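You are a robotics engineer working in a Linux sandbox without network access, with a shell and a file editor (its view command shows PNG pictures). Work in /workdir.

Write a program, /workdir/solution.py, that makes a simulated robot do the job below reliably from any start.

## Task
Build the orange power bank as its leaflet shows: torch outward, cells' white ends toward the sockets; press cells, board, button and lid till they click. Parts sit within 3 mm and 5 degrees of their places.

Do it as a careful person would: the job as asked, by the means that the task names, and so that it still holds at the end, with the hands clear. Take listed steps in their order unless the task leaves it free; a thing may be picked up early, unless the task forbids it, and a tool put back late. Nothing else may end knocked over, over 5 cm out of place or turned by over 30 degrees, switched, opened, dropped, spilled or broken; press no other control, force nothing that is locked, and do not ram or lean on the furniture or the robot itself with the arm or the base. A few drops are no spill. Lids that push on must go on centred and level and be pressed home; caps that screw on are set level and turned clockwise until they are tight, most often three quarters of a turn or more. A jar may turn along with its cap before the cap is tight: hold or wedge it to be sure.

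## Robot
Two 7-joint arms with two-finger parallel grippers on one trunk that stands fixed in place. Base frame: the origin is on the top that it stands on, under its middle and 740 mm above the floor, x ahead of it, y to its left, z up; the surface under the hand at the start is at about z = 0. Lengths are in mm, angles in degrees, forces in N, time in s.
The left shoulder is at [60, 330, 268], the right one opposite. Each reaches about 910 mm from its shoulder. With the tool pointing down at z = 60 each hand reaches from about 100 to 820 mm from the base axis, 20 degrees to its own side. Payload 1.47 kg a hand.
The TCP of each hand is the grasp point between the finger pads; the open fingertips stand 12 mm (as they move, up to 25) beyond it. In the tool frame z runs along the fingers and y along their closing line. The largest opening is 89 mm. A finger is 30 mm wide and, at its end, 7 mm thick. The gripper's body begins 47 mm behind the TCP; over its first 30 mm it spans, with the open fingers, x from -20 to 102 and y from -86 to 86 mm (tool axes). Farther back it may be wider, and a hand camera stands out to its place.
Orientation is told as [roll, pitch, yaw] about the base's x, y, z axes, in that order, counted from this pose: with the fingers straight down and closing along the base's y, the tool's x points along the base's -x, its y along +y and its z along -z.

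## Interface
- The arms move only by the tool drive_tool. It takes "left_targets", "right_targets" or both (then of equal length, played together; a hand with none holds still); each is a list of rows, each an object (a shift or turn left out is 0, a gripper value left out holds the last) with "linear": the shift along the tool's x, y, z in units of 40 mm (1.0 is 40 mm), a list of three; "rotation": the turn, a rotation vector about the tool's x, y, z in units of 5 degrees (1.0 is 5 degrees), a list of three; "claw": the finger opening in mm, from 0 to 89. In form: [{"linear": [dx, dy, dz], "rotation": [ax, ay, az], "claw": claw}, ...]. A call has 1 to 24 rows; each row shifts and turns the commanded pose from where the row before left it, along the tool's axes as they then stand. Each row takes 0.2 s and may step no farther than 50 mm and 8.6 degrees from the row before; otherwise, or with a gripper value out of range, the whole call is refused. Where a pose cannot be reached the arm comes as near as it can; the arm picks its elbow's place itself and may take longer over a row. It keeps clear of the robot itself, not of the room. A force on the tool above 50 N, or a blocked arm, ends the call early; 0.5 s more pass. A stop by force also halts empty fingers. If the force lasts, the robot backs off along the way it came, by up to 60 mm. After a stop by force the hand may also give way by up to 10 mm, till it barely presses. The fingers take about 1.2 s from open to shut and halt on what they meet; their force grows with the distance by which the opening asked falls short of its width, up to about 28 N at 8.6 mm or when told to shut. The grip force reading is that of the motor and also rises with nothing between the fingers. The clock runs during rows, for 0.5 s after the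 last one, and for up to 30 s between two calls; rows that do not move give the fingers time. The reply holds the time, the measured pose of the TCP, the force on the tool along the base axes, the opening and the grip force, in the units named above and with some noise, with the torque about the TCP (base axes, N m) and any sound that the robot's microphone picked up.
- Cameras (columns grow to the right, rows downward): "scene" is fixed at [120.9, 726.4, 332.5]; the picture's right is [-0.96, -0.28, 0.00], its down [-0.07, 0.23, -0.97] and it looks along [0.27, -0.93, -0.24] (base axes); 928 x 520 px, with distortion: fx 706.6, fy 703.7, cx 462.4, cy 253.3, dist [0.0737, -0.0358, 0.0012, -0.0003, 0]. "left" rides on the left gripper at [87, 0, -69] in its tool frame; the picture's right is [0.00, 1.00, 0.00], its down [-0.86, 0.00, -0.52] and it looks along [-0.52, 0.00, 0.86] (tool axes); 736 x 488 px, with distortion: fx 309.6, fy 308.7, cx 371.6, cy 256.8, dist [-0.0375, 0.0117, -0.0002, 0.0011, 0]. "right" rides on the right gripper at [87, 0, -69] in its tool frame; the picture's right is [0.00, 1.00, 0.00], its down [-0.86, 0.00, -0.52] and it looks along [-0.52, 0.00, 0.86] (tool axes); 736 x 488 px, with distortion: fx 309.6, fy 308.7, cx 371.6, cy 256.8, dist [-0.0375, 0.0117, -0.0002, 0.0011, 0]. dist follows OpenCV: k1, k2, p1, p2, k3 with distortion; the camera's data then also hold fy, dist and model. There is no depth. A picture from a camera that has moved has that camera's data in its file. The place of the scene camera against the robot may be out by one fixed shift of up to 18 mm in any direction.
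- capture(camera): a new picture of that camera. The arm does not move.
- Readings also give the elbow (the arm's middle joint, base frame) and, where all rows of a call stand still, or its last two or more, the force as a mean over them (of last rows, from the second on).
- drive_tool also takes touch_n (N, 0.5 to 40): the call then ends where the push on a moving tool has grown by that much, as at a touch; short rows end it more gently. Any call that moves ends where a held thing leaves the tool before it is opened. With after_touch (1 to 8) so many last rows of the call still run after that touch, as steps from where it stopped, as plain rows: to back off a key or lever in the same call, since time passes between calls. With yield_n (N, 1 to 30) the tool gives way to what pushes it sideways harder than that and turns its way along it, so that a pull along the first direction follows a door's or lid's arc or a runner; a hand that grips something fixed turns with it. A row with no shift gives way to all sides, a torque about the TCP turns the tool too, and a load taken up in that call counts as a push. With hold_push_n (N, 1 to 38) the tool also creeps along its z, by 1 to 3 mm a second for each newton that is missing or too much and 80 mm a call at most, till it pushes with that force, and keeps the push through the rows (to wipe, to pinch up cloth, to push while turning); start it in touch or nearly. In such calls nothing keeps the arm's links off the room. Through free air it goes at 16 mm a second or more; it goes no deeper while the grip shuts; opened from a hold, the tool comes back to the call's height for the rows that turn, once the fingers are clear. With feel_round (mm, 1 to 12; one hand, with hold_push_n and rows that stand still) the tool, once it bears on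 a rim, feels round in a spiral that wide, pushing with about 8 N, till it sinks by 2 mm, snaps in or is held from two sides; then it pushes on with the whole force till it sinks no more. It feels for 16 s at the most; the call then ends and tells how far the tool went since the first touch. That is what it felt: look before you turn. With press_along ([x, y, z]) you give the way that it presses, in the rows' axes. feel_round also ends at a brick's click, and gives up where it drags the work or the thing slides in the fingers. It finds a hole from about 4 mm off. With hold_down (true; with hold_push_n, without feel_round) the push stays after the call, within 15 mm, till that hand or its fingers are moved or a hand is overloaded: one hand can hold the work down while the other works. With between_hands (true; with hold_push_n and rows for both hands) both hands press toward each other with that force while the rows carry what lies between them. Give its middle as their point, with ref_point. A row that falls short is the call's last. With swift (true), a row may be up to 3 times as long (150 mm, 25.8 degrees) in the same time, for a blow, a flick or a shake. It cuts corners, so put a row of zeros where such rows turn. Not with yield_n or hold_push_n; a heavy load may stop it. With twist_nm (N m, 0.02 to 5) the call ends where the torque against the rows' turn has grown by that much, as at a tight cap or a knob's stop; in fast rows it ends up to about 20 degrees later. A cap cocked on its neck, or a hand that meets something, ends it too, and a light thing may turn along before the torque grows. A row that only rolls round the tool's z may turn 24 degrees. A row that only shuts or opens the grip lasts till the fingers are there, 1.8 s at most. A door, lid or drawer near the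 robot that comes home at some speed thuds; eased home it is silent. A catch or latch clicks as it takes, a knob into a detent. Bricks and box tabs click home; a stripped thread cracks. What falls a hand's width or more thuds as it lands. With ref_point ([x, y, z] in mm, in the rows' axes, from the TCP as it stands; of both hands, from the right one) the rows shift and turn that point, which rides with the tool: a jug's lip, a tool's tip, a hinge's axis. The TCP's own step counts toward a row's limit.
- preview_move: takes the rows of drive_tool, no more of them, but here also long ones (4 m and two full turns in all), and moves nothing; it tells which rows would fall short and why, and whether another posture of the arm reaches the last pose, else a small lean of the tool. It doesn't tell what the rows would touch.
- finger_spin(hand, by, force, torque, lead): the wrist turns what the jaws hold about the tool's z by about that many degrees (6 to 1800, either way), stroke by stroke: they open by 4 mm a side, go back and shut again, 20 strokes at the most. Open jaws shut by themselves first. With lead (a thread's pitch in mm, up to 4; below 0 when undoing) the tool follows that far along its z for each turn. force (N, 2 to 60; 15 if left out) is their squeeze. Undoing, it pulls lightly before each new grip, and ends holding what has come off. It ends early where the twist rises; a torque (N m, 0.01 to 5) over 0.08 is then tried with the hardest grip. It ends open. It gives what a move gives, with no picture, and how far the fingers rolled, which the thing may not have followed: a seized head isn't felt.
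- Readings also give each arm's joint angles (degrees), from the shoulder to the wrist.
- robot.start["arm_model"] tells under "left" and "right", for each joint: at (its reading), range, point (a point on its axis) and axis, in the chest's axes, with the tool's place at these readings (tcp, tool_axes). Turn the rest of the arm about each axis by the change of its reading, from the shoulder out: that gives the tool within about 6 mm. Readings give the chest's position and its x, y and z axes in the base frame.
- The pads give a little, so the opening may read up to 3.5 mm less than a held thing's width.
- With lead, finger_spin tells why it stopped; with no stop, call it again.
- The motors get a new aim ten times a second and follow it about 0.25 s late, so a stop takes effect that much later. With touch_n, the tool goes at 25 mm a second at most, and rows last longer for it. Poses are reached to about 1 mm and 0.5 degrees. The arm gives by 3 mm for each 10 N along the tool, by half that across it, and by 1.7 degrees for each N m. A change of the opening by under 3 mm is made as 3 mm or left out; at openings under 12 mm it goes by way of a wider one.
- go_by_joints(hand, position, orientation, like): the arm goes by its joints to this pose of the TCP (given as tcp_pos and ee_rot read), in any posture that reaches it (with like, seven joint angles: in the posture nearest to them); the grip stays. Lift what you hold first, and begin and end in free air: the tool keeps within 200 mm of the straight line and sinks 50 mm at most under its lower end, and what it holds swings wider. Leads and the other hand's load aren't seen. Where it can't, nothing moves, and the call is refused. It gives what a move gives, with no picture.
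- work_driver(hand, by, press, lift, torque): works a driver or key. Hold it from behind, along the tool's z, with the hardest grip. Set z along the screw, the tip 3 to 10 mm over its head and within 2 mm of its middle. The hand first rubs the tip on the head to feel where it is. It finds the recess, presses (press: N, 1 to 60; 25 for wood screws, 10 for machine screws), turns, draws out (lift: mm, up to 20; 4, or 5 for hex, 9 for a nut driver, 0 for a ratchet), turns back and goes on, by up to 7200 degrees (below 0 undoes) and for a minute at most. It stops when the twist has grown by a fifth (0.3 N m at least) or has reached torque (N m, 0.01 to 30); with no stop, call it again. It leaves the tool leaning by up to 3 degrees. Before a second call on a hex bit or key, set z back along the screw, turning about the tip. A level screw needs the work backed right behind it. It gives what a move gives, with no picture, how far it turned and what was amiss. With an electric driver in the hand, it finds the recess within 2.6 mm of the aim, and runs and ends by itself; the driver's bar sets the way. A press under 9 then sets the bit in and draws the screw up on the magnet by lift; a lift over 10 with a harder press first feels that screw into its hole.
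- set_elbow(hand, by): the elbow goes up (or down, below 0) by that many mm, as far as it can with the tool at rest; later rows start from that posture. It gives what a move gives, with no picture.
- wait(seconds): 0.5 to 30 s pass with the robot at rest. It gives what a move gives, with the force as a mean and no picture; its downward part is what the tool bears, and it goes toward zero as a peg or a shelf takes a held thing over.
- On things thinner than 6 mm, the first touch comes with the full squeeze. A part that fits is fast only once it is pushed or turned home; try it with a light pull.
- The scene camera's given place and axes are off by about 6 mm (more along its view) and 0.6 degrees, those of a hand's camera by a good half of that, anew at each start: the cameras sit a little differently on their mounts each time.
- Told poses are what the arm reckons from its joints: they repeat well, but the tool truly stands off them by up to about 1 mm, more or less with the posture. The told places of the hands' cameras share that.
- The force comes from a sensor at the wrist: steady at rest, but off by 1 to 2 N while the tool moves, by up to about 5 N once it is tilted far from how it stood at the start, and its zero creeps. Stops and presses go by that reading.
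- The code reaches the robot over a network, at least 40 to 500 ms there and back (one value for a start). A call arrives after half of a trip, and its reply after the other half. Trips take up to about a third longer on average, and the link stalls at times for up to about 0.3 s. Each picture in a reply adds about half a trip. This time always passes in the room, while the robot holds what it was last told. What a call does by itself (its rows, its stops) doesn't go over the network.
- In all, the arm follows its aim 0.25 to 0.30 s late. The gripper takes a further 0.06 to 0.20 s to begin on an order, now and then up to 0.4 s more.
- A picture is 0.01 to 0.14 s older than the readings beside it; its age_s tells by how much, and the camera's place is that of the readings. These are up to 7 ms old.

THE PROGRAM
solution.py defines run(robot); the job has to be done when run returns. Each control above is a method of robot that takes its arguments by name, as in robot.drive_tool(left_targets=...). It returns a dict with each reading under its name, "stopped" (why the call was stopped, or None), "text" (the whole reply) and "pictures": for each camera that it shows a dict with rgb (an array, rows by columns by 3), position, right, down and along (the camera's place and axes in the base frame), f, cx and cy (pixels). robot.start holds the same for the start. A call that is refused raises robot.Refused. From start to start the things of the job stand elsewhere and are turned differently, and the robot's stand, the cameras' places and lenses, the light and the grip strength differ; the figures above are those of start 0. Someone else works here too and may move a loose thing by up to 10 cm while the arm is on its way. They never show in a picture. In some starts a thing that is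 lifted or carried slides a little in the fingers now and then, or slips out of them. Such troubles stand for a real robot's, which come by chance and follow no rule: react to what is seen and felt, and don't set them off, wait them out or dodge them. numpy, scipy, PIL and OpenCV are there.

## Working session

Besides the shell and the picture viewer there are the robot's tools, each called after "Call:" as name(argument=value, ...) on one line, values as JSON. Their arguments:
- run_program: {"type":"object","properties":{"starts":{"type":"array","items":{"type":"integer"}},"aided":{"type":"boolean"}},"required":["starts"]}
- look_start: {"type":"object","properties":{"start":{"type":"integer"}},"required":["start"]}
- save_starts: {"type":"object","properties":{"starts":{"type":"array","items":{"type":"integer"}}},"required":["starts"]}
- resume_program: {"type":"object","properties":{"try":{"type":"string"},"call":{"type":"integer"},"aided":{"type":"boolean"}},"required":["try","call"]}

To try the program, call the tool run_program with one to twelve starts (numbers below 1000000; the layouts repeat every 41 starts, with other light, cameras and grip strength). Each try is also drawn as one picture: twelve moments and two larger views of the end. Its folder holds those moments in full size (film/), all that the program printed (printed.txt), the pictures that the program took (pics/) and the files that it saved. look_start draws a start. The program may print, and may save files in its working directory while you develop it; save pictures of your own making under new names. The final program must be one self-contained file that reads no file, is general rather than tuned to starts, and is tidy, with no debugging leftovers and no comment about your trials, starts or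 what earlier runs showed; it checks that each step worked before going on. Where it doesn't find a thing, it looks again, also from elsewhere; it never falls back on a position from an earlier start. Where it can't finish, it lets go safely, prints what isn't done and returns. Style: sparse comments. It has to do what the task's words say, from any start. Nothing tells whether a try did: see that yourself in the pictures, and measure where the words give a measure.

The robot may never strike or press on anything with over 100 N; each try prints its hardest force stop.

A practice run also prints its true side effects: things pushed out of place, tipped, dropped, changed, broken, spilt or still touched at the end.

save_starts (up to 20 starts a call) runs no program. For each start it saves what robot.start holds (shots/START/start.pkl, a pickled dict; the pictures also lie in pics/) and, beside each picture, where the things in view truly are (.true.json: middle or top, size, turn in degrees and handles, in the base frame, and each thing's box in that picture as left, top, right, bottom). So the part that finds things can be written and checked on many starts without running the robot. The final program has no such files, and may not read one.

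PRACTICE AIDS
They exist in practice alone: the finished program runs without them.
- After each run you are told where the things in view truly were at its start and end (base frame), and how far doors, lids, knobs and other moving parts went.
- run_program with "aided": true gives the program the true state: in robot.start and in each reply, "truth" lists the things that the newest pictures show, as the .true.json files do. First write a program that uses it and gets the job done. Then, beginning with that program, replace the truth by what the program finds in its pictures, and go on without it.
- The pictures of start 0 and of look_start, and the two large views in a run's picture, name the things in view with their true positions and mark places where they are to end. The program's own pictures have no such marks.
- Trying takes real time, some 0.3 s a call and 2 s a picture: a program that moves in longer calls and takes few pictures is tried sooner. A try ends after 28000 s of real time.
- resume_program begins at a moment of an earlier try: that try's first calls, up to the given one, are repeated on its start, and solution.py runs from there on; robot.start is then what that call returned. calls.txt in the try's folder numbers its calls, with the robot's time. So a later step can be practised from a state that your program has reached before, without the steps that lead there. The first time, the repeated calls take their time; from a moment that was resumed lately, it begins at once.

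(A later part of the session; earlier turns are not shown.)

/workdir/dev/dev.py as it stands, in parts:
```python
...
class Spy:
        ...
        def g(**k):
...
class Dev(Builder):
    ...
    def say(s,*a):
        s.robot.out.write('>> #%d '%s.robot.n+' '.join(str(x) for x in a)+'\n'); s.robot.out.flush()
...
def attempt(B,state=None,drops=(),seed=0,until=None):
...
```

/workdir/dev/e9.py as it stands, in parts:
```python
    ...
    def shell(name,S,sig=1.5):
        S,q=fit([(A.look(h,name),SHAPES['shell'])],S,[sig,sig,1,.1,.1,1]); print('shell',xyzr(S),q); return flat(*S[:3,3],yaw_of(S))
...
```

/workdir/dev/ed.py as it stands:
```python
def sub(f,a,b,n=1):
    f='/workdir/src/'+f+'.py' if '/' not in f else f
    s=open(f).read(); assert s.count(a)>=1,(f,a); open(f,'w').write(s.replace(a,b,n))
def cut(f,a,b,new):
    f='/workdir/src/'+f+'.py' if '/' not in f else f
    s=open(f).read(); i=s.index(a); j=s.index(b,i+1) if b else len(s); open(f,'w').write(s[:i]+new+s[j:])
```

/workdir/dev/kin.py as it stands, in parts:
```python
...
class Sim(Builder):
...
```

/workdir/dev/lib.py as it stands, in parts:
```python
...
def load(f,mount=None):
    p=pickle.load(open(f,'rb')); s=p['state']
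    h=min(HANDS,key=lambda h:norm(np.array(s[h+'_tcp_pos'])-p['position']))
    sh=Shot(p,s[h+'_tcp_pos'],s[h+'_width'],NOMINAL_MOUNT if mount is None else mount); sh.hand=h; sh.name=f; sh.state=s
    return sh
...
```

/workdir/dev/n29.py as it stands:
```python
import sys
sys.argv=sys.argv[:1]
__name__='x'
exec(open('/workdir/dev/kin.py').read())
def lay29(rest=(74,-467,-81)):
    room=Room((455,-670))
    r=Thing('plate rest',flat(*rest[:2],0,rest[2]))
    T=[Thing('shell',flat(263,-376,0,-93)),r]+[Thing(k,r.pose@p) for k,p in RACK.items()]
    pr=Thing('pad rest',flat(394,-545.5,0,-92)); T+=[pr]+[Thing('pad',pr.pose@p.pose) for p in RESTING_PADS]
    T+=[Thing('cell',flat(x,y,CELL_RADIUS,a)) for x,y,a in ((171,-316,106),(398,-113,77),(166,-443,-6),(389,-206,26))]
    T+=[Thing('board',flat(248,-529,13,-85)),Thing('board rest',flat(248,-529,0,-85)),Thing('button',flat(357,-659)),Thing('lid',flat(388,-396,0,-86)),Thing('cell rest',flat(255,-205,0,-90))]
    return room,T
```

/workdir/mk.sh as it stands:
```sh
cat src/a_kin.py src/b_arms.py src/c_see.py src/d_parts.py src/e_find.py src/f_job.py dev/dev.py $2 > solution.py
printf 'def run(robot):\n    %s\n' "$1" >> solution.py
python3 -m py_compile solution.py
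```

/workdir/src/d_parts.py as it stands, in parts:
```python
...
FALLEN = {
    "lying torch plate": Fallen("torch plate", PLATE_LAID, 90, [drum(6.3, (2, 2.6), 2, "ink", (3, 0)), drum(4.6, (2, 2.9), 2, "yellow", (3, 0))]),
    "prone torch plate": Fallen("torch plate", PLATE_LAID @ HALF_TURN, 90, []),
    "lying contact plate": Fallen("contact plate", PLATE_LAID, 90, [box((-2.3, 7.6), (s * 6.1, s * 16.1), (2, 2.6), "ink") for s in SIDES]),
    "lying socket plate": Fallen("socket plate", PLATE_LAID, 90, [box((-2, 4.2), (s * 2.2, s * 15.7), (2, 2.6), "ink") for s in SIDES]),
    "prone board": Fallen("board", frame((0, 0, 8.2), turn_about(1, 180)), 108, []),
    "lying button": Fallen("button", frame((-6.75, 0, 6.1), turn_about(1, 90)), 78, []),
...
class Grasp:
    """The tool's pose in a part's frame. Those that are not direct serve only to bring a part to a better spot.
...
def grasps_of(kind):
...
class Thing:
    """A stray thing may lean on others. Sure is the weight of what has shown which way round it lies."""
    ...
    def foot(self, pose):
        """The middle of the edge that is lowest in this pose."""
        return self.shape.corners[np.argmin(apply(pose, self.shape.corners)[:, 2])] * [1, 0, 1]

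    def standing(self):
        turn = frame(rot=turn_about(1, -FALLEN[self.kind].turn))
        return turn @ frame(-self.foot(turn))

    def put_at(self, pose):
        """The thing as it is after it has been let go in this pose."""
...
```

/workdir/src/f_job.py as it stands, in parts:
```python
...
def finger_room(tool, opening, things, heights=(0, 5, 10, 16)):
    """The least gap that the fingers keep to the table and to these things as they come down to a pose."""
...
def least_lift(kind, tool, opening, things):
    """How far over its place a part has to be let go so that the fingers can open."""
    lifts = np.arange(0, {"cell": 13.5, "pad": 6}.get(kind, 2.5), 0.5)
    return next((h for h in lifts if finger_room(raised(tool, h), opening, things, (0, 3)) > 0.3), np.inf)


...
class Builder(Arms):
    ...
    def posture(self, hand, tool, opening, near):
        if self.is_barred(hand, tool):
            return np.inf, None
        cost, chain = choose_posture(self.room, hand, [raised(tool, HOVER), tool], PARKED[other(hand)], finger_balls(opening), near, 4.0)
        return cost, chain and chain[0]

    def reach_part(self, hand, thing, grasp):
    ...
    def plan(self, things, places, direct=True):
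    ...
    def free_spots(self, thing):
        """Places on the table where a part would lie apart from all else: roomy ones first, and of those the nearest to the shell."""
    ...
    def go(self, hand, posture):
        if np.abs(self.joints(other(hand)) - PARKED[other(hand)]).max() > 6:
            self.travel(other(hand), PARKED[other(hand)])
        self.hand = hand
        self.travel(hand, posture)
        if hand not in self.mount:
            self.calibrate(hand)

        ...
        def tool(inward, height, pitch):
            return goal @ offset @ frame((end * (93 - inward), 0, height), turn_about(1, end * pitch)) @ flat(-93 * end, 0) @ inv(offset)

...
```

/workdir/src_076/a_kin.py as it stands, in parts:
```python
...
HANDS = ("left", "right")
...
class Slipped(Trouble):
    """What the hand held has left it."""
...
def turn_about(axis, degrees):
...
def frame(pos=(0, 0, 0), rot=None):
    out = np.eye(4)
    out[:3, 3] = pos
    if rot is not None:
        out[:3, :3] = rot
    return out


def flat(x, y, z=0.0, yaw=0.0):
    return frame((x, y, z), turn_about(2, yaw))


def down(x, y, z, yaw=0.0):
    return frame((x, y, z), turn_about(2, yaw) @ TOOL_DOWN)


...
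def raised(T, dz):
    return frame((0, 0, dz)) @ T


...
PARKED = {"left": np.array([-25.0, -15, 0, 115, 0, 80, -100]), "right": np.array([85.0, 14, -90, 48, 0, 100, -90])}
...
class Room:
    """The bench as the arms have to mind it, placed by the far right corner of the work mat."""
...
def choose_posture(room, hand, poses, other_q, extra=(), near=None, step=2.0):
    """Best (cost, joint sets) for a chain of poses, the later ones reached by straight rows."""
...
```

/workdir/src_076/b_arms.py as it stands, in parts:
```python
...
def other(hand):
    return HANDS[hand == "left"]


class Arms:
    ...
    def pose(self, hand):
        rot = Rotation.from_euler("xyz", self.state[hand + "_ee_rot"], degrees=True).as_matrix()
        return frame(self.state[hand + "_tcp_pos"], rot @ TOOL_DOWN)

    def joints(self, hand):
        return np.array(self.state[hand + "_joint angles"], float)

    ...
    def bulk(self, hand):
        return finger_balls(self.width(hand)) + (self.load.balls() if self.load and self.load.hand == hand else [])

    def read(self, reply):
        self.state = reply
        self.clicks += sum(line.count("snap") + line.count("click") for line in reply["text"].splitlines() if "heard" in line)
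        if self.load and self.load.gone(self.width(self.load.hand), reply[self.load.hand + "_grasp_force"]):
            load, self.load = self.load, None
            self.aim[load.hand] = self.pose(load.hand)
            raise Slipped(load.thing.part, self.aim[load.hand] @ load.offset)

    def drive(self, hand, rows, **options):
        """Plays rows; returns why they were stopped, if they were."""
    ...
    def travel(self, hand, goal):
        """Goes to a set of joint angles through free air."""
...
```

```bash
cd /workdir && grep -n "STEEP" src/*.py | head -3; cat > /tmp/l.py <<'E'
exec(open('/workdir/dev/n29.py').read())
room,T=lay29(); B=Sim(room,T)
for kind in FALLEN:
    th=Thing(kind,flat(300,-100,0,0)); g=grasps_of(kind)[0]
    p=flat(300,-100)@th.standing(); tool=p@g.pose; op=max(g.width+4.5,12)
    print(kind,'lean',round(np.degrees(np.arccos(-tool[2,2]))),'tool',tool[:3,3],'room',[round(finger_room(raised(tool,h),op,[],(0,3)),1) for h in (0,1,2)],'lift',least_lift(kind,tool,op,[]),
      [[round(min(999,B.posture(h,flat(300,-100,0,a)@th.standing()@g.pose,op,None)[0])) for a in (0,90,180,270)] for h in HANDS])
E
python3 /tmp/l.py; grep -l "prone board" runs/*/log.txt | head; grep -h "prone board" runs/*/log.txt | cut -c1-140 | head -20
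```

```text
src/d_parts.py:11:STEEP = 57  # of the hand, to take a lying part so that it can be stood up
src/d_parts.py:125:        return [Grasp(12.2, 2.8, 0, -4, STEEP)] + [
src/d_parts.py:129:        return [Grasp(12.2, 2.8, 0, -6, STEEP)] + [Grasp(12.2, 5.5, yaw, 7.5, 0, False) for yaw in ways]
lying torch plate lean 33 tool [ 275.5 -100.    29. ] room [np.float64(2.1), np.float64(3.1), np.float64(4.1)] lift 0.0 [[50, 36, 37, 999], [59, 57, 38, 999]]
prone torch plate lean 33 tool [ 273.1 -100.    29. ] room [np.float64(2.1), np.float64(3.1), np.float64(4.1)] lift 0.0 [[50, 36, 37, 999], [59, 57, 38, 999]]
lying contact plate lean 33 tool [ 275.5 -100.    29. ] room [np.float64(2.1), np.float64(3.1), np.float64(4.1)] lift 0.0 [[50, 36, 37, 999], [59, 57, 38, 999]]
lying socket plate lean 33 tool [ 275.5 -100.    29. ] room [np.float64(2.1), np.float64(3.1), np.float64(4.1)] lift 0.0 [[50, 36, 37, 999], [59, 57, 38, 999]]
prone board lean 51 tool [ 269.1 -100.    29.5] room [np.float64(3.7), np.float64(4.7), np.float64(5.7)] lift 0.0 [[999, 999, 999, 999], [999, 999, 999, 999]]
lying button lean 21 tool [ 278.7 -100.    28.7] room [np.float64(0.9), np.float64(1.9), np.float64(2.9)] lift 0.0 [[16, 5, 6, 999], [28, 30, 7, 999]]
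upturned button lean 9 tool [ 284.  -100.    30.1] room [np.float64(3.8), np.float64(4.8), np.float64(5.8)] lift 0.0 [[5, 1, 1, 999], [20, 21, 3, 999]]
runs/050_start3/log.txt
runs/050_start44/log.txt
runs/050_start50/log.txt
runs/050_start6/log.txt
runs/050_start7/log.txt
runs/050_start9/log.txt
runs/054_start83/log.txt
runs/070_start177/log.txt
   hunt prone board 0.00 0.18 [ 311.32 -555.47    6.98]
   hunt prone board 0.00 0.28 [ 318.74 -550.69    4.79]
   hunt prone board 0.00 0.14 [ 316.23 -549.63   24.36]
   hunt prone board 0.00 0.33 [ 315.47 -551.45    5.32]
   hunt prone board 0.00 0.28 [ 319.11 -550.59    4.57]
   hunt prone board 0.00 0.14 [ 316.56 -548.76   23.69]
   hunt prone board 0.00 0.30 [ 317.93 -550.97    3.91]
   hunt prone board 0.00 0.28 [ 318.87 -550.55    4.85]
   hunt prone board 0.00 0.13 [ 316.23 -548.38   24.12]
   hunt prone board 0.00 0.26 [ 318.88 -549.44    4.36]
   hunt prone board 0.00 0.33 [ 315.45 -551.      3.73]
   hunt prone board 0.00 0.13 [ 316.36 -549.52   23.18]
   hunt prone board 0.00 0.31 [ 315.23 -551.09    4.75]
   hunt prone board 0.00 0.32 [ 315.34 -551.31    5.26]
   hunt prone board 0.00 0.14 [ 316.47 -549.9    23.64]
   hunt prone board 0.00 0.36 [ 315.42 -550.09    1.96]
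   hunt prone board 0.00 0.28 [ 318.7  -550.76    5.04]
   hunt prone board 0.00 0.14 [ 316.1  -550.7    24.67]
   hunt prone board 0.00 0.33 [ 315.43 -550.29    2.46]
   hunt prone board 0.00 0.33 [ 315.19 -551.03    4.21]
```

```bash
cd /workdir && cat > /tmp/l.py <<'E'
exec(open('/workdir/dev/n29.py').read())
room,T=lay29(); B=Sim(room,T)
kind='prone board'
for turn in (108,104,100,96,92):
  FALLEN[kind]=FALLEN[kind]._replace(turn=turn)
  for lift in (0,5,10,15,20,30):
    th=Thing(kind,flat(300,-100,0,0)); g=grasps_of(kind)[0]; op=max(g.width+4.5,12)
    print(turn,lift,[[round(min(999,B.posture(h,flat(300,-100,lift,a)@th.standing()@g.pose,op,None)[0])) for a in (0,90,180,270)] for h in HANDS])
E
python3 /tmp/l.py; grep -l "relay up" runs/*/log.txt | while read f; do echo $f $(grep -E "(sight|shut|down) prone board" $f | wc -l); done | grep -v " 0$"; sed -n 1,90p src/d_parts.py | grep -n -i "board" | cut -c1-220; grep -n "^BALLS" -B2 -A14 src/a_kin.py | cut -c1-200
```

```text
108 0 [[999, 999, 999, 999], [999, 999, 999, 999]]
108 5 [[999, 999, 999, 999], [999, 999, 999, 999]]
108 10 [[999, 999, 999, 999], [999, 999, 999, 999]]
108 15 [[999, 999, 999, 999], [999, 999, 999, 999]]
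108 20 [[999, 999, 999, 999], [999, 999, 999, 999]]
108 30 [[69, 999, 999, 999], [70, 71, 999, 999]]
104 0 [[999, 999, 999, 999], [999, 999, 999, 999]]
104 5 [[999, 999, 999, 999], [999, 999, 999, 999]]
104 10 [[999, 999, 999, 999], [999, 999, 999, 999]]
104 15 [[999, 999, 999, 999], [999, 999, 999, 999]]
104 20 [[66, 49, 50, 999], [70, 72, 50, 999]]
104 30 [[43, 28, 28, 999], [50, 48, 28, 999]]
100 0 [[999, 999, 999, 999], [999, 999, 999, 999]]
100 5 [[999, 999, 999, 999], [999, 999, 999, 999]]
100 10 [[64, 48, 49, 999], [71, 68, 49, 999]]
100 15 [[52, 37, 38, 999], [59, 59, 38, 999]]
100 20 [[42, 27, 28, 999], [49, 48, 29, 999]]
100 30 [[28, 13, 14, 999], [34, 34, 14, 999]]
96 0 [[63, 49, 49, 999], [70, 68, 50, 999]]
96 5 [[52, 38, 38, 999], [59, 58, 39, 999]]
96 10 [[42, 28, 29, 999], [49, 47, 29, 999]]
96 15 [[33, 20, 21, 999], [41, 39, 21, 999]]
96 20 [[27, 13, 14, 999], [33, 32, 14, 999]]
96 30 [[18, 4, 5, 999], [24, 23, 6, 999]]
92 0 [[42, 29, 29, 999], [50, 48, 30, 999]]
92 5 [[34, 21, 21, 999], [41, 39, 22, 999]]
92 10 [[26, 14, 14, 999], [34, 32, 15, 999]]
92 15 [[21, 8, 9, 999], [28, 26, 10, 999]]
92 20 [[17, 5, 6, 999], [25, 23, 6, 999]]
92 30 [[14, 2, 3, 999], [21, 19, 3, 999]]
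9:CELL_RADIUS, BUTTON_X, BOARD_X = 9.25, 63.07, 71.57
70:    "board": Shape([box((-15.5, 13.6), (-19.5, 19.5), (0, 1.55), "red"), box((-12.05, -4.95), (-3.5, 3.5), (1, 3.6), "ink"),
78:    "board rest": Shape([box((-24, 24), (-28, 28), (0, 3), "white"), box((-12, 12), (-15, 15), (0, 12.5), "white")], 3.0),
139-
140-
141:BALLS = _balls()
142-
143-
144-def forward(hand, q):
145-    """Each link's rotation and origin; the last are the tool's."""
146-    a = np.asarray(q, float) * SIGNS[hand]
147-    rots = [np.broadcast_to(np.eye(3), a.shape[:-1] + (3, 3))]
148-    for i in range(7):
149-        rots.append(rots[-1] @ turn_about(1 if i % 2 else 2, a[..., i]))
150-    rots[7] = rots[7] @ FLANGE
151-    shoulder = np.broadcast_to(SHOULDER[hand], a.shape[:-1] + (3,))
152-    elbow = shoulder + rots[3] @ UPPER
153-    wrist = elbow + rots[4] @ FORE
154-    return rots, [shoulder] * 4 + [elbow, wrist, wrist, wrist + rots[6] @ WRIST]
155-
```

```bash
cd /workdir && sed -n 70,73p src/d_parts.py | cut -c1-260; cat > /tmp/l.py <<'E'
exec(open('/workdir/dev/n29.py').read())
room,T=lay29(); room=Room((505,-470)); B=Sim(room,[T[0]]); B.shell.pose=flat(300,-400)
kind='prone board'
for steep in (57,61,65,69):
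  for xy in ((260,-126),(350,0),(200,-50),(400,-200)):
    g=Grasp(39, 3.5, 0, 2.5, steep, probe=4.5)
    print(steep,xy,[[round(min(999,B.reach_part(h,Thing(kind,flat(*xy,0,a)),g).cost)) for a in (0,45,90,135,180,225,270,315)] for h in HANDS])
E
python3 /tmp/l.py; grep -n "def choose_posture" -A36 src/a_kin.py | cut -c1-190; grep -n "def _balls" -A24 src/a_kin.py | cut -c1-190
```

```text
    "board": Shape([box((-15.5, 13.6), (-19.5, 19.5), (0, 1.55), "red"), box((-12.05, -4.95), (-3.5, 3.5), (1, 3.6), "ink"),
                    box((-12.9, -6.2), (9.15, 15.8), (1, 5.5), "ink")]
                   + [box((0.1, 15), (s * 2.46, s * 15.5), (1.5, 8.2), "ink") for s in SIDES], 1.0),
    "button": Shape([drum(6.1, (0, 13.5), 2, "yellow")], 1.5),
57 (260, -126) [[34, 38, 55, 88, 67, 999, 999, 999], [30, 35, 37, 71, 77, 999, 129, 37]]
57 (350, 0) [[999, 37, 999, 96, 57, 42, 35, 47], [999, 48, 999, 44, 58, 34, 50, 38]]
57 (200, -50) [[32, 42, 76, 999, 999, 90, 51, 29], [32, 30, 45, 999, 999, 251, 999, 41]]
57 (400, -200) [[999, 999, 48, 35, 50, 999, 999, 999], [999, 999, 38, 51, 87, 63, 45, 999]]
61 (260, -126) [[52, 56, 81, 999, 106, 999, 999, 999], [47, 52, 54, 999, 95, 999, 137, 55]]
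61 (350, 0) [[999, 58, 999, 999, 84, 59, 54, 999], [999, 999, 999, 63, 85, 59, 68, 59]]
61 (200, -50) [[50, 61, 96, 999, 999, 999, 71, 47], [49, 47, 65, 999, 999, 999, 999, 59]]
61 (400, -200) [[999, 999, 64, 53, 68, 999, 999, 999], [999, 999, 56, 67, 97, 108, 68, 999]]
65 (260, -126) [[999, 999, 999, 999, 999, 999, 999, 999], [999, 999, 999, 999, 999, 999, 999, 999]]
65 (350, 0) [[999, 999, 999, 999, 999, 999, 999, 999], [999, 999, 999, 999, 999, 999, 999, 999]]
65 (200, -50) [[999, 999, 999, 999, 999, 999, 999, 999], [999, 999, 999, 999, 999, 999, 999, 999]]
65 (400, -200) [[999, 999, 999, 999, 999, 999, 999, 999], [999, 999, 999, 999, 999, 999, 999, 999]]
69 (260, -126) [[999, 999, 999, 999, 999, 999, 999, 999], [999, 999, 999, 999, 999, 999, 999, 999]]
69 (350, 0) [[999, 999, 999, 999, 999, 999, 999, 999], [999, 999, 999, 999, 999, 999, 999, 999]]
69 (200, -50) [[999, 999, 999, 999, 999, 999, 999, 999], [999, 999, 999, 999, 999, 999, 999, 999]]
69 (400, -200) [[999, 999, 999, 999, 999, 999, 999, 999], [999, 999, 999, 999, 999, 999, 999, 999]]
274:def choose_posture(room, hand, poses, other_q, extra=(), near=None, step=2.0):
275-    """Best (cost, joint sets) for a chain of poses, the later ones reached by straight rows."""
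276-    Q = postures(hand, poses[0], step)
277-    if not len(Q):
278-        return np.inf, None
279-    chain, cost, alive = [], np.zeros(len(Q)), np.ones(len(Q), bool)
280-    if near is not None:
281-        cost += 0.12 * norm((Q - near) * JOINT_WEIGHT)
282-    for T in poses:
283-        if chain:
284-            Q, alive = follow(hand, Q, T)
285-        gap = room.clearance(hand, Q, other_q, extra)
286-        cost = cost + (strain(Q) + 0.06 * np.clip(45 - gap, 0, None) ** 2) / len(poses)
287-        alive &= (gap > 5) & (Q[:, 3] > 39)
288-        if not alive.any():
289-            return np.inf, None
290-        chain, cost, Q = [c[alive] for c in chain + [Q]], cost[alive], Q[alive]
291-    best = np.argmin(cost)
292-    return cost[best], [c[best] for c in chain]
293-
294-
295-def lowest(hand, Q, extra):
296-    centres, radii, links = body(hand, Q, extra)
297-    return (centres[..., 2] - radii)[:, links == 7].min(1)
298-
299-
300-def shortest_way(nodes, surcharge):
301-    """The cheapest chain from the first node to the second; a stretch is priced only when its turn comes."""
302-    N = np.array(nodes)
303-    length = norm((N[:, None] - N) * JOINT_WEIGHT) + 12
304-    done, heap, checks = {}, [(0.0, 0.0, 0, None, True)], 0
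305-    while heap and 1 not in done and checks < 1500:
306-        _, cost, i, parent, checked = heapq.heappop(heap)
307-        if i in done:
308-            continue
309-        if not checked:
310-            checks += 1
133:def _balls():
134-    rows = []
135-    for link, a, b, radius in CAPSULES:
136-        count = 1 + int(np.ceil(norm(np.subtract(b, a)) / 32))
137-        rows += [(link, *p, radius) for p in np.linspace(a, b, count)]
138-    return np.array(rows)
139-
140-
141-BALLS = _balls()
142-
143-
144-def forward(hand, q):
145-    """Each link's rotation and origin; the last are the tool's."""
146-    a = np.asarray(q, float) * SIGNS[hand]
147-    rots = [np.broadcast_to(np.eye(3), a.shape[:-1] + (3, 3))]
148-    for i in range(7):
149-        rots.append(rots[-1] @ turn_about(1 if i % 2 else 2, a[..., i]))
150-    rots[7] = rots[7] @ FLANGE
151-    shoulder = np.broadcast_to(SHOULDER[hand], a.shape[:-1] + (3,))
152-    elbow = shoulder + rots[3] @ UPPER
153-    wrist = elbow + rots[4] @ FORE
154-    return rots, [shoulder] * 4 + [elbow, wrist, wrist, wrist + rots[6] @ WRIST]
155-
156-
157-def tool_at(hand, q):
```

```bash
cd /workdir && cat dev/dev.py | cut -c1-220; cat src/b_arms.py | cut -c1-200
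```

```text
import pickle, time, traceback
np.set_printoptions(precision=2,suppress=True,linewidth=200)
SKIP=('head pan','left_','right_','clock','chest','left joints','right joints','hardest','stops so','taken')
class Spy:
    def __init__(s,r): s.r=r; s.start=r.start; s.Refused=r.Refused; s.n=0; s.out=open('log.txt','w'); s.truth=r.start.get('truth',[])
    def __getattr__(s,n):
        f=getattr(s.r,n)
        def g(**k):
            try: o=f(**k)
            except s.Refused as e:
                s.out.write(f'REFUSED {n} {k} {e}\n'); raise
            s.n+=1
            if n=='capture': s.truth=o.get('truth',[])
            h=k.get('hand') or ('left' if 'left_targets' in k else 'right' if 'right_targets' in k else None)
            extra=[l for l in o['text'].split('\n') if not l.startswith(SKIP)]
            line=f"#{s.n} {n} {h} {({a:b for a,b in k.items() if 'targets' not in a and a not in ('hand','position','orientation','like')})}"
            if h and 'clock' in o and n!='preview_move': line+=f" t={o['clock']} p={o[h+'_tcp_pos']} r={o[h+'_ee_rot']} F={o[h+'_ft_force']} M={o[h+'_moment']} w={o[h+'_width']} g={o[h+'_grasp_force']} q={o[h+'_joint ang
            if 'like' in k: line+=f" dq={np.abs(np.array(k['like'])-o[h+'_joint angles']).max():.1f} like={np.round(k['like'],1).tolist()}"
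            line+=f' {extra}' if extra else ''
            s.out.write(line+'\n'); s.out.flush()
            odd=[e for e in extra if not any(w in e for w in ('as much as was asked','every row is in reach','heard: snap'))]
            if odd and n!='capture': s.out.write(f'ODD #{s.n} {n} {h} {odd}\n')
            return o
        return g
NAMES={'bank shell':'shell','bank lid':'lid','torch plate':'torch plate','contact plate':'contact plate','socket plate':'socket plate','battery cell':'cell','red power board':'board','push button':'button','grey foam pad
def true_things(truth):
    out=[]
    for t in truth:
        k=[v for n,v in NAMES.items() if n in t['name']]
        if k: out.append((Thing(k[0],flat(*t['centre'][:2],t['centre'][2]+.25 if k[0]=='cell' else t['foot_top_z'][0],t['yaw'])),t['tilt']))
    return out
class Dev(Builder):
    def __init__(s,robot):
        super().__init__(Spy(robot)); s.meta={}; s.t0=time.time(); Chart.note=lambda c,*a:s.note(*a)
    def say(s,*a):
        s.robot.out.write('>> #%d '%s.robot.n+' '.join(str(x) for x in a)+'\n'); s.robot.out.flush()
    tilts={}; verbose=False
    def watch(s,reply):
        T=reply.get('truth',[]); sh=[t for t in T if 'bank shell' in t['name']]
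        if not sh: return
        S=flat(*sh[0]['centre'][:2],0,sh[0]['yaw']); out=''
        for kind,x in list(SLOTS.items())+[('bank lid',0)]:
            for t in T:
                if kind in t['name']:
                    p=apply(inv(S@flat(x,0)),t['centre']); out+=' %s %+.1f %+.1f z%d t%d'%(kind.split()[kind=='bank lid'][:2],p[0],p[1],p[2],t['tilt'])
                    if kind in SLOTS and norm(p[:2])<6 and p[2]<16 and abs(t['tilt']-s.tilts.get(kind,0))>2:
                        s.tilts[kind]=t['tilt']; s.say('TILT',kind,t['tilt'],'x%+.1f'%p[0],'step',len(s.fitted),'shell tilt',sh[0]['tilt'])
        if s.verbose or len(s.fitted)>=11: s.say('TRUE',sh[0]['centre'],sh[0]['tilt'],out)
    def read(s,reply):
        load=s.load; s.watch(reply)
        try: super().read(reply)
        finally:
            if load:
                tool=s.pose(load.hand); T=[t for t in reply.get('truth',[]) if any(n in t['name'] and v==load.thing.part for n,v in NAMES.items())]
                if T:
                    t=min(T,key=lambda t:norm(np.array(t['centre'])-tool[:3,3])); v=np.r_[apply(inv(tool),t['centre']),0*t['tilt']]
                    if not hasattr(load,'v'): load.v=v
                    if norm(v-load.v)>2.1 and norm((v-load.v)[:3])<40: s.say('SLIDE',load.thing.kind,v-load.v,'w',s.width(load.hand)); load.v=v
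    def look(s,hand):
        sh=super().look(hand); sh.n=s.robot.n
        s.meta[s.robot.n]=dict(room=(s.room.front,s.room.mat_right) if s.room else (511,-420),hand=hand,tcp=s.pose(hand)[:3,3],opening=s.width(hand),mount=s.mount.get(hand),truth=s.robot.truth,
            things=[(t.kind,t.pose) for t in (s.around() if s.shell else [])],load=s.load and (s.load.thing.kind,s.load.offset),fits=[])
        return sh
    def note(s,what,kind,a=None,b=None,c=None):
        if what in('find','confirm','hunt'): s.robot.out.write('   %s %s %.2f %.2f %s\n'%(what,kind,a,b,c[:3,3])); return
        if what=='plan':
            s.say(what,kind,*((a.hand,'cost %.0f price %.0f'%(a.cost,a.grasp.price),a.thing.pose[:2,3],'lift',a.put.lift) if a.hand else ('none',))); return
        if not isinstance(a,np.ndarray): s.say(what,kind,*[np.round(x,2) if isinstance(x,float) else x for x in (a,b,c) if x is not None]); return
        tr=''
        if what in('sight','shell','load','check','pads'):
            s.meta[max(s.meta)]['fits'].append((what,kind or 'shell',a,b))
            T=[t for t in true_things(s.robot.truth) if t[0].kind==(FALLEN[kind].part if kind in FALLEN else kind or 'shell')]
            if T:
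                t,tilt=min(T,key=lambda t:norm(t[0].pose[:3,3]-b[:3,3])); tr='| true-fit %s %.0f tilt %s'%((t.pose[:3,3]-b[:3,3]).round(1),wrap(yaw_of(t.pose)-yaw_of(b)),tilt)
        s.say(what,kind,untwist(inv(a)@b),np.round(c,2) if isinstance(c,float) else c,tr)
    until=None
    def advance(s,trouble):
        if s.until and len(s.fitted)>=s.until: raise Trouble('until')
        if not trouble and s.shell and s.todo:
            pickle.dump((s.mount,s.hand,[[(t.kind,t.pose) for t in L] for L in (s.loose,s.rests.values(),s.fitted,[s.shell])],(s.room.front,s.room.mat_right)),open('state%d.pkl'%len(s.fitted),'wb'))
            s.say('==== STEP',len(s.fitted),s.todo[0][0],'real %.0fs'%(time.time()-s.t0))
        super().advance(trouble)
    drops=()
    def take(s,plan):
        super().take(plan); i=len(s.fitted)
        if i in s.drops and plan.thing.kind!='shell':
            s.drops=[d for d in s.drops if d!=i]; h=plan.hand; u=s.dice.uniform()
            if u<0.3: s.line(h,raised(s.aim[h],-s.dice.uniform(0,15))); how='pick'
            else:
                q0=s.joints(h); way=find_way(s.room,h,q0,plan.put.posture,s.joints(other(h)),s.bulk(h),s.dice,(),()); f=min(1,(u-0.3)/0.6)*(len(way)-1); k=min(int(f),len(way)-2)
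                s.travel(h,way[k]+(f-k)*(way[k+1]-way[k])); how='way %.2f'%(f/(len(way)-1))
            load,s.load=s.load,None; s.drive(h,[{'claw':plan.grasp.width+5},{},{},{},{}]); P=s.pose(h)
            T=[t for t in s.state.get('truth',[]) if any(n in t['name'] and v==load.thing.part for n,v in NAMES.items())]
            t=min(T,key=lambda t:norm(np.array(t['centre'])-P[:3,3]),default=None)
            s.say('DROP',load.thing.kind,how,P[:3,3].round(),t and (t['centre'],t['tilt']))
            raise Slipped(load.thing.part,P@load.offset)
    def restore(s,f):
        s.mount,s.hand,L,c=pickle.loads(bytes.fromhex(EMBEDS[min(EMBEDS,key=lambda t:min(norm(np.array(t)-s.state[h+'_tcp_pos']) for h in HANDS))] if 'EMBEDS' in globals() else EMBED)); s.loose,s.rests,s.fitted,(s.shell,
        s.todo=[st for st in STEPS if not any(t.kind==st[0] and norm((t.pose-st[1])[:3,3])<1 for t in s.fitted)]; s.stale=False
    def final(s):
        T=s.state.get('truth',[]); sh=[t for t in T if 'bank shell' in t['name']]
        if not sh: return 'no truth'
        S=flat(*sh[0]['centre'][:2],0,sh[0]['yaw']); out=[]
        for kind,seat in STEPS:
            c=[t for t in T if any(n in t['name'] and v==kind for n,v in NAMES.items()) and norm(apply(inv(S@seat),t['centre'])[:2])<10]
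            out.append(kind[:2]+(' %.1f/%.0f'%(norm(apply(inv(S@seat),c[0]['centre'])[:2]),max(abs(wrap(c[0]['yaw']-sh[0]['yaw'],{'pad':180,'button':1,'contact plate':180,'socket plate':180}.get(kind,360))),c[0]['tilt']*
        return ' '.join(out)
    def finish(s):
        pickle.dump(s.meta,open('meta.pkl','wb'))
def attempt(B,state=None,drops=(),seed=0,until=None):
    B.drops=drops; B.dice=np.random.default_rng(seed+int(abs(B.state['left_tcp_pos'][0]*10)))
    try:
        if state: B.restore(state)
        B.until=until
        B.build()
        print('DONE',B.final())
    except Trouble as e: print('TROUBLE',e)
    except Exception: print(traceback.format_exc()[-900:])
    finally: B.withdraw(); B.finish()
def from_meta(B):
    m=pickle.loads(bytes.fromhex(EMBED)); h=m['hand']; B.mount[h]=m['mount']; B.hand=h; B.room=Room(m['room'])
    things=[Thing(*t) for t in m['things']]; i=[t.kind for t in things].index('shell'); B.shell=things[i]
    for w,k,a,b in m['fits']:
        if w=='shell': B.shell.pose=level(b)
    B.fitted=[Thing(*s) for s in STEPS[:len(things)-i-1]]; B.loose=[t for t in things[:i] if 'rest' not in t.kind and t.kind not in('mast','arm base')]; B.rests={t.kind:t for t in things[:i] if 'rest' in t.kind}
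    if m['load']:
        k,off=m['load']; B.load=Load(h,Thing(k,B.pose(h)@off),min(grasps_of(k),key=lambda g:norm(untwist(g.pose@off))),off,B.width(h))
    return h
def extra(B): return [l for l in B.state['text'].split('\n') if not l.startswith(SKIP)]


# ---------------------------------------------------------------- moving

def other(hand):
    return HANDS[hand == "left"]


class Arms:
    """Moves one hand at a time and keeps the newest readings."""

    def __init__(self, robot):
        self.robot, self.room = robot, None
        self.state = robot.start
        self.rng = np.random.default_rng(0)
        self.aim = {hand: self.pose(hand) for hand in HANDS}
        self.trail = {hand: collections.deque(maxlen=40) for hand in HANDS}
        self.load = None
        self.clicks = 0

    def pose(self, hand):
        rot = Rotation.from_euler("xyz", self.state[hand + "_ee_rot"], degrees=True).as_matrix()
        return frame(self.state[hand + "_tcp_pos"], rot @ TOOL_DOWN)

    def joints(self, hand):
        return np.array(self.state[hand + "_joint angles"], float)

    def width(self, hand):
        return self.state[hand + "_width"]

    def force(self, hand):
        return np.array(self.state[hand + "_ft_force"], float)

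    def bulk(self, hand):
        return finger_balls(self.width(hand)) + (self.load.balls() if self.load and self.load.hand == hand else [])

    def read(self, reply):
        self.state = reply
        self.clicks += sum(line.count("snap") + line.count("click") for line in reply["text"].splitlines() if "heard" in line)
        if self.load and self.load.gone(self.width(self.load.hand), reply[self.load.hand + "_grasp_force"]):
            load, self.load = self.load, None
            self.aim[load.hand] = self.pose(load.hand)
            raise Slipped(load.thing.part, self.aim[load.hand] @ load.offset)

    def drive(self, hand, rows, **options):
        """Plays rows; returns why they were stopped, if they were."""
        for i in range(0, len(rows), 24):
            self.read(self.robot.drive_tool(**{hand + "_targets": rows[i:i + 24]}, **options))
            if self.state["stopped"]:
                self.aim[hand] = self.pose(hand)
                break
            for row in rows[i:i + 24]:
                self.aim[hand] = self.aim[hand] @ twist(np.r_[40 * np.array(row.get("linear", (0, 0, 0))),
                                                              5 * np.array(row.get("rotation", (0, 0, 0)))])
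        return self.state["stopped"]

    def rows(self, start, goal, stride):
        shift = goal[:3, 3] - start[:3, 3]
        turn = untwist(inv(start) @ goal)[3:]
        count = max(1, int(np.ceil(max(norm(shift) / stride, norm(turn) / 6))))
        axes = [start[:3, :3] @ twist(np.r_[0, 0, 0, turn * i / count])[:3, :3] for i in range(count)]
        return [{"linear": (shift @ R / count / 40).tolist(), "rotation": (turn / count / 5).tolist()} for R in axes]

    def line(self, hand, goal, stride=15.0, rest=0, **options):
        start = self.aim[hand]
        stopped = self.drive(hand, self.rows(start, goal, stride) + [{}] * rest, **options)
        if stopped and "row's line" in self.state["text"]:
            way = unit(goal[:3, 3] - start[:3, 3])
            self.aim[hand] = frame(way * (way @ (self.pose(hand) - start)[:3, 3])) @ start
        return stopped

    def open_line(self, hand, *goals):
        """Whether the arm can go straight to these poses in turn, clear of the room and of the robot."""
        Q, rows = self.joints(hand), []
        for start, goal in zip((self.aim[hand],) + goals, goals):
            step = untwist(inv(start) @ goal)
            for part in (0.34, 0.67, 1.0):
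                Q, ok = follow(hand, Q, start @ twist(part * step))
                if not ok[0] or self.room.clearance(hand, Q, self.joints(other(hand)), self.bulk(hand))[0] < 2:
                    return False
            rows += self.rows(start, goal, 15.0)
        return "short" not in self.robot.preview_move(**{hand + "_targets": rows[:24]})["text"]

    def stray(self, hand, goal):
        """How far the tool stands beside a goal, along the tool's x and y."""
        return (((self.pose(hand) - goal)[:3, 3] * [1, 1, 0]) @ goal[:3, :3])[:2]

    def rise(self, hand):
        """Lifts a low hand straight up into free air."""
        lack = 45 - lowest(hand, self.joints(hand), self.bulk(hand))[0]
        if lack > 12:
            self.line(hand, raised(self.aim[hand], lack), 6)

    def claw(self, hand, opening):
        if abs(self.width(hand) - opening) > 1.5:
            self.drive(hand, [{"claw": float(opening)}, {}, {}])

    def off(self, hand, q):
        """How far the forearm and the hand stand from where these joint angles would put them."""
        centres, _, links = body(hand, [self.joints(hand), q])
        return norm(centres[0] - centres[1])[links > 2].max()

    def travel(self, hand, goal):
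        """Goes to a set of joint angles through free air."""
        barred, trail = [], self.trail[hand]
        for _ in range(6):
            if self.off(hand, goal) < 4:
                return
            way = find_way(self.room, hand, self.joints(hand), goal, self.joints(other(hand)), self.bulk(hand), self.rng, trail, barred)
            if not way:
                break
            for q in way:
                if all(norm((q - known) * JOINT_WEIGHT) > 3 for known in trail):
                    trail.append(q)
            for a, b in zip(way, way[1:]):
                if not all(self.by_joints(hand, q) for q in in_stretches(hand, a, b)):
                    barred.append((a, b))
                    break
            else:
                return
        raise Barred("no clear way for the %s arm" % hand)

    def glide(self, hand, goal):
        """Goes to a nearby pose by the joints, since rows may swing the elbow. Tells whether it could."""
        Q, ok = follow(hand, self.joints(hand), goal)
        way = np.linspace(self.joints(hand), Q[0], 7)
        heights = lowest(hand, way, self.bulk(hand))
        return (ok[0] and Q[0, 3] > 20 and heights.min() > heights[0] - 6
                and self.room.clearance(hand, way[1:], self.joints(other(hand)), self.bulk(hand)).min() > 2
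                and self.by_joints(hand, Q[0], 0))

    def by_joints(self, hand, q, splits=3):
        T = tool_at(hand, q)
        angles = Rotation.from_matrix(T[:3, :3] @ TOOL_DOWN).as_euler("xyz", degrees=True)
        try:
            self.read(self.robot.go_by_joints(hand=hand, position=T[:3, 3].tolist(), orientation=angles.tolist(), like=q.tolist()))
        except self.robot.Refused:
            return splits > 0 and all(self.by_joints(hand, p, splits - 1) for p in ((self.joints(hand) + q) / 2, q))
        self.aim[hand] = self.pose(hand) if self.state["stopped"] else T
        return not self.state["stopped"] and (np.abs(self.joints(hand) - q).max() < 15 or self.off(hand, q) < 15)
```

```bash
cd /workdir && python3 - <<'E'
exec(open('/workdir/dev/ed.py').read())
sub('d_parts','''    def standing(self):
        turn = frame(rot=turn_about(1, -FALLEN[self.kind].turn))
        return turn @ frame(-self.foot(turn))
''','''    def standing(self):
        """The pose over a spot in which a fallen part is let go. The board is held higher, to keep the camera off the table."""
        turn = frame(rot=turn_about(1, -FALLEN[self.kind].turn))
        return raised(turn @ frame(-self.foot(turn)), 20 * (self.part == "board"))
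''')
sub('d_parts','frame((0, 0, 8.2), turn_about(1, 180)), 108, [])','frame((0, 0, 8.2), turn_about(1, 180)), 103, [])')
E
python3 dev/drop.py "[231]" | cut -c1-250
cat > dev/t_flip.py <<'E'
class Flip(Dev):
    flipped=0
    def take(s,plan):
        Builder.take(s,plan)
        if plan.thing.kind=='board' and s.flipped<1:
            h=plan.hand; load=s.load
            for poses in itertools.islice(s.free_spots(load.thing),12):
                opts=[]
                for yaw,lean in itertools.product(range(0,360,45),(112,104)):
                    T=down(*poses[0][:2,3],85,yaw)@frame(rot=turn_about(1,lean))
                    for z in (0,30,60,90):
                        c,ch=choose_posture(s.room,h,[raised(T,z)],PARKED[other(h)],s.bulk(h),s.joints(h),4.0)
                        if ch: opts.append((c+z*2,ch[0]))
                if opts:
                    try: s.travel(h,min(opts,key=lambda o:o[0])[1])
                    except Barred: continue
                    break
            s.load=None; s.drive(h,[{'claw':plan.grasp.width+8},{},{},{},{},{}]); P=s.pose(h)
            s.read(s.robot.capture(camera='scene')) if 0 else None
            T=[t for t in s.robot.capture(camera='scene').get('truth',[]) if 'power board' in t['name']]
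            s.say('DROP',P[:3,3].round(),[(t['centre'],t['tilt']) for t in T])
            s.flipped+= 1 if (T and T[0]['tilt']>120) else 0.34
            raise Slipped(load.thing.part,P@load.offset)
def flip(robot):
    B=Flip(robot); B.todo.sort(key=lambda st:st[0]!='board'); attempt(B,until=1)
E
sh mk.sh 'flip(robot)' dev/t_flip.py
```

```text
231 ok | lay 4 front 503 prone board [ 321. -238.] 68 [(3, 'shell'), (6, 'socket plate')] cpu 4 | 7:relay, 7:relay up
```

Call:
run_program(starts=[239,251], aided=true)

```text
start 239: the program ran to its end; ended at 458 s after 266 calls; force stops 0; side effects: none; picture: runs/081_start239/film.png
truly, at the start (base frame, mm): orange bank shell middle [266.0, -66.0, 6.0], turned 6.0 degrees; white torch plate middle [242.0, -177.0, 15.0], turned -80.0 degrees; blue contact plate middle [249.0, -214.0, 15.0], turned -80.0 degrees; black socket plate middle [255.0, -252.0, 15.0], turned -80.0 degrees; grey foam pad middle [309.0, -378.0, 15.0], turned -91.0 degrees; grey foam pad middle [371.0, -379.0, 15.0], turned -91.0 degrees; green battery cell middle [297.0, 42.0, 13.0], turned 134.0 degrees; green battery cell middle [164.0, 116.0, 9.0], turned 10.0 degrees; green battery cell middle [155.0, -149.0, 9.0], turned 136.0 degrees; green battery cell middle [399.0, 82.0, 11.0], turned -163.0 degrees; red power board middle [361.0, -248.0, 17.0], turned -90.0 degrees; yellow push button middle [375.0, -170.0, 7.0], turned 58.0 degrees; orange bank lid middle [444.0, -184.0, 7.0], turned -94.0 degrees; foam pad rest middle [340.0, -379.0, 7.0], turned -91.0 degrees; power board rest middle [361.0, -247.0, 7.0], turned -90.0 degrees; white cell rest middle [301.0, 55.0, 3.0], turned -77.0 degrees
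truly, at the end (base frame, mm): orange bank shell middle [265.0, -66.0, 6.0], turned 6.0 degrees; white torch plate middle [241.0, -177.0, 15.0], turned -79.0 degrees; blue contact plate middle [248.0, -215.0, 15.0], turned -79.0 degrees; black socket plate middle [256.0, -252.0, 15.0], turned -78.0 degrees; grey foam pad middle [309.0, -378.0, 15.0], turned -91.0 degrees; grey foam pad middle [371.0, -379.0, 15.0], turned -91.0 degrees; green battery cell middle [297.0, 42.0, 13.0], turned 134.0 degrees; green battery cell middle [164.0, 116.0, 9.0], turned 10.0 degrees; green battery cell middle [155.0, -149.0, 9.0], turned 136.0 degrees; green battery cell middle [399.0, 82.0, 11.0], turned -163.0 degrees; red power board middle [336.0, -59.0, 14.0], turned 6.0 degrees; yellow push button middle [375.0, -170.0, 7.0], turned 58.0 degrees; orange bank lid middle [444.0, -184.0, 7.0], turned -94.0 degrees; leaflet middle [619.0, 450.0, 133.0], turned -90.0 degrees
TROUBLE until

start 251: the program ran to its end; ended at 1230 s after 1166 calls; force stops 0; side effects: none; picture: runs/081_start251/film.png
truly, at the start (base frame, mm): orange bank shell middle [281.0, -376.0, 6.0], turned 149.0 degrees; white torch plate middle [247.0, -536.0, 15.0], turned -90.0 degrees; blue contact plate middle [246.0, -574.0, 15.0], turned -90.0 degrees; black socket plate middle [246.0, -612.0, 15.0], turned -90.0 degrees; grey foam pad middle [317.0, -684.0, 15.0], turned -87.0 degrees; grey foam pad middle [379.0, -681.0, 15.0], turned -87.0 degrees; green battery cell middle [141.0, -572.0, 9.0], turned -28.0 degrees; green battery cell middle [162.0, -245.0, 9.0], turned 4.0 degrees; green battery cell middle [456.0, -259.0, 9.0], turned 26.0 degrees; green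 battery cell middle [290.0, -152.0, 9.0], turned -151.0 degrees; red power board middle [335.0, -545.0, 17.0], turned -86.0 degrees; yellow push button middle [258.0, -658.0, 7.0], turned -84.0 degrees; orange bank lid middle [440.0, -470.0, 7.0], turned 81.0 degrees; purple back cover middle [325.0, 150.0, 35.0], turned -90.0 degrees; clamped phone middle [329.0, 150.0, 19.0], turned -90.0 degrees; leaflet middle [619.0, 150.0, 133.0], turned -90.0 degrees
truly, at the end (base frame, mm): orange bank shell middle [294.0, -398.0, 6.0], turned 150.0 degrees; white torch plate middle [247.0, -536.0, 15.0], turned -90.0 degrees; blue contact plate middle [246.0, -574.0, 15.0], turned -90.0 degrees; black socket plate middle [246.0, -612.0, 15.0], turned -90.0 degrees; grey foam pad middle [317.0, -684.0, 15.0], turned -87.0 degrees; grey foam pad middle [379.0, -681.0, 15.0], turned -87.0 degrees; green battery cell middle [141.0, -572.0, 9.0], turned -28.0 degrees; green battery cell middle [456.0, -259.0, 9.0], turned 26.0 degrees; red power board middle [146.0, -326.0, 4.0], turned -92.0 degrees; yellow push button middle [258.0, -658.0, 7.0], turned -84.0 degrees; orange bank lid middle [440.0, -470.0, 7.0], turned 81.0 degrees; port board rest middle [265.0, 285.0, 7.0], turned -90.0 degrees
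TROUBLE no clear way for the right arm
```

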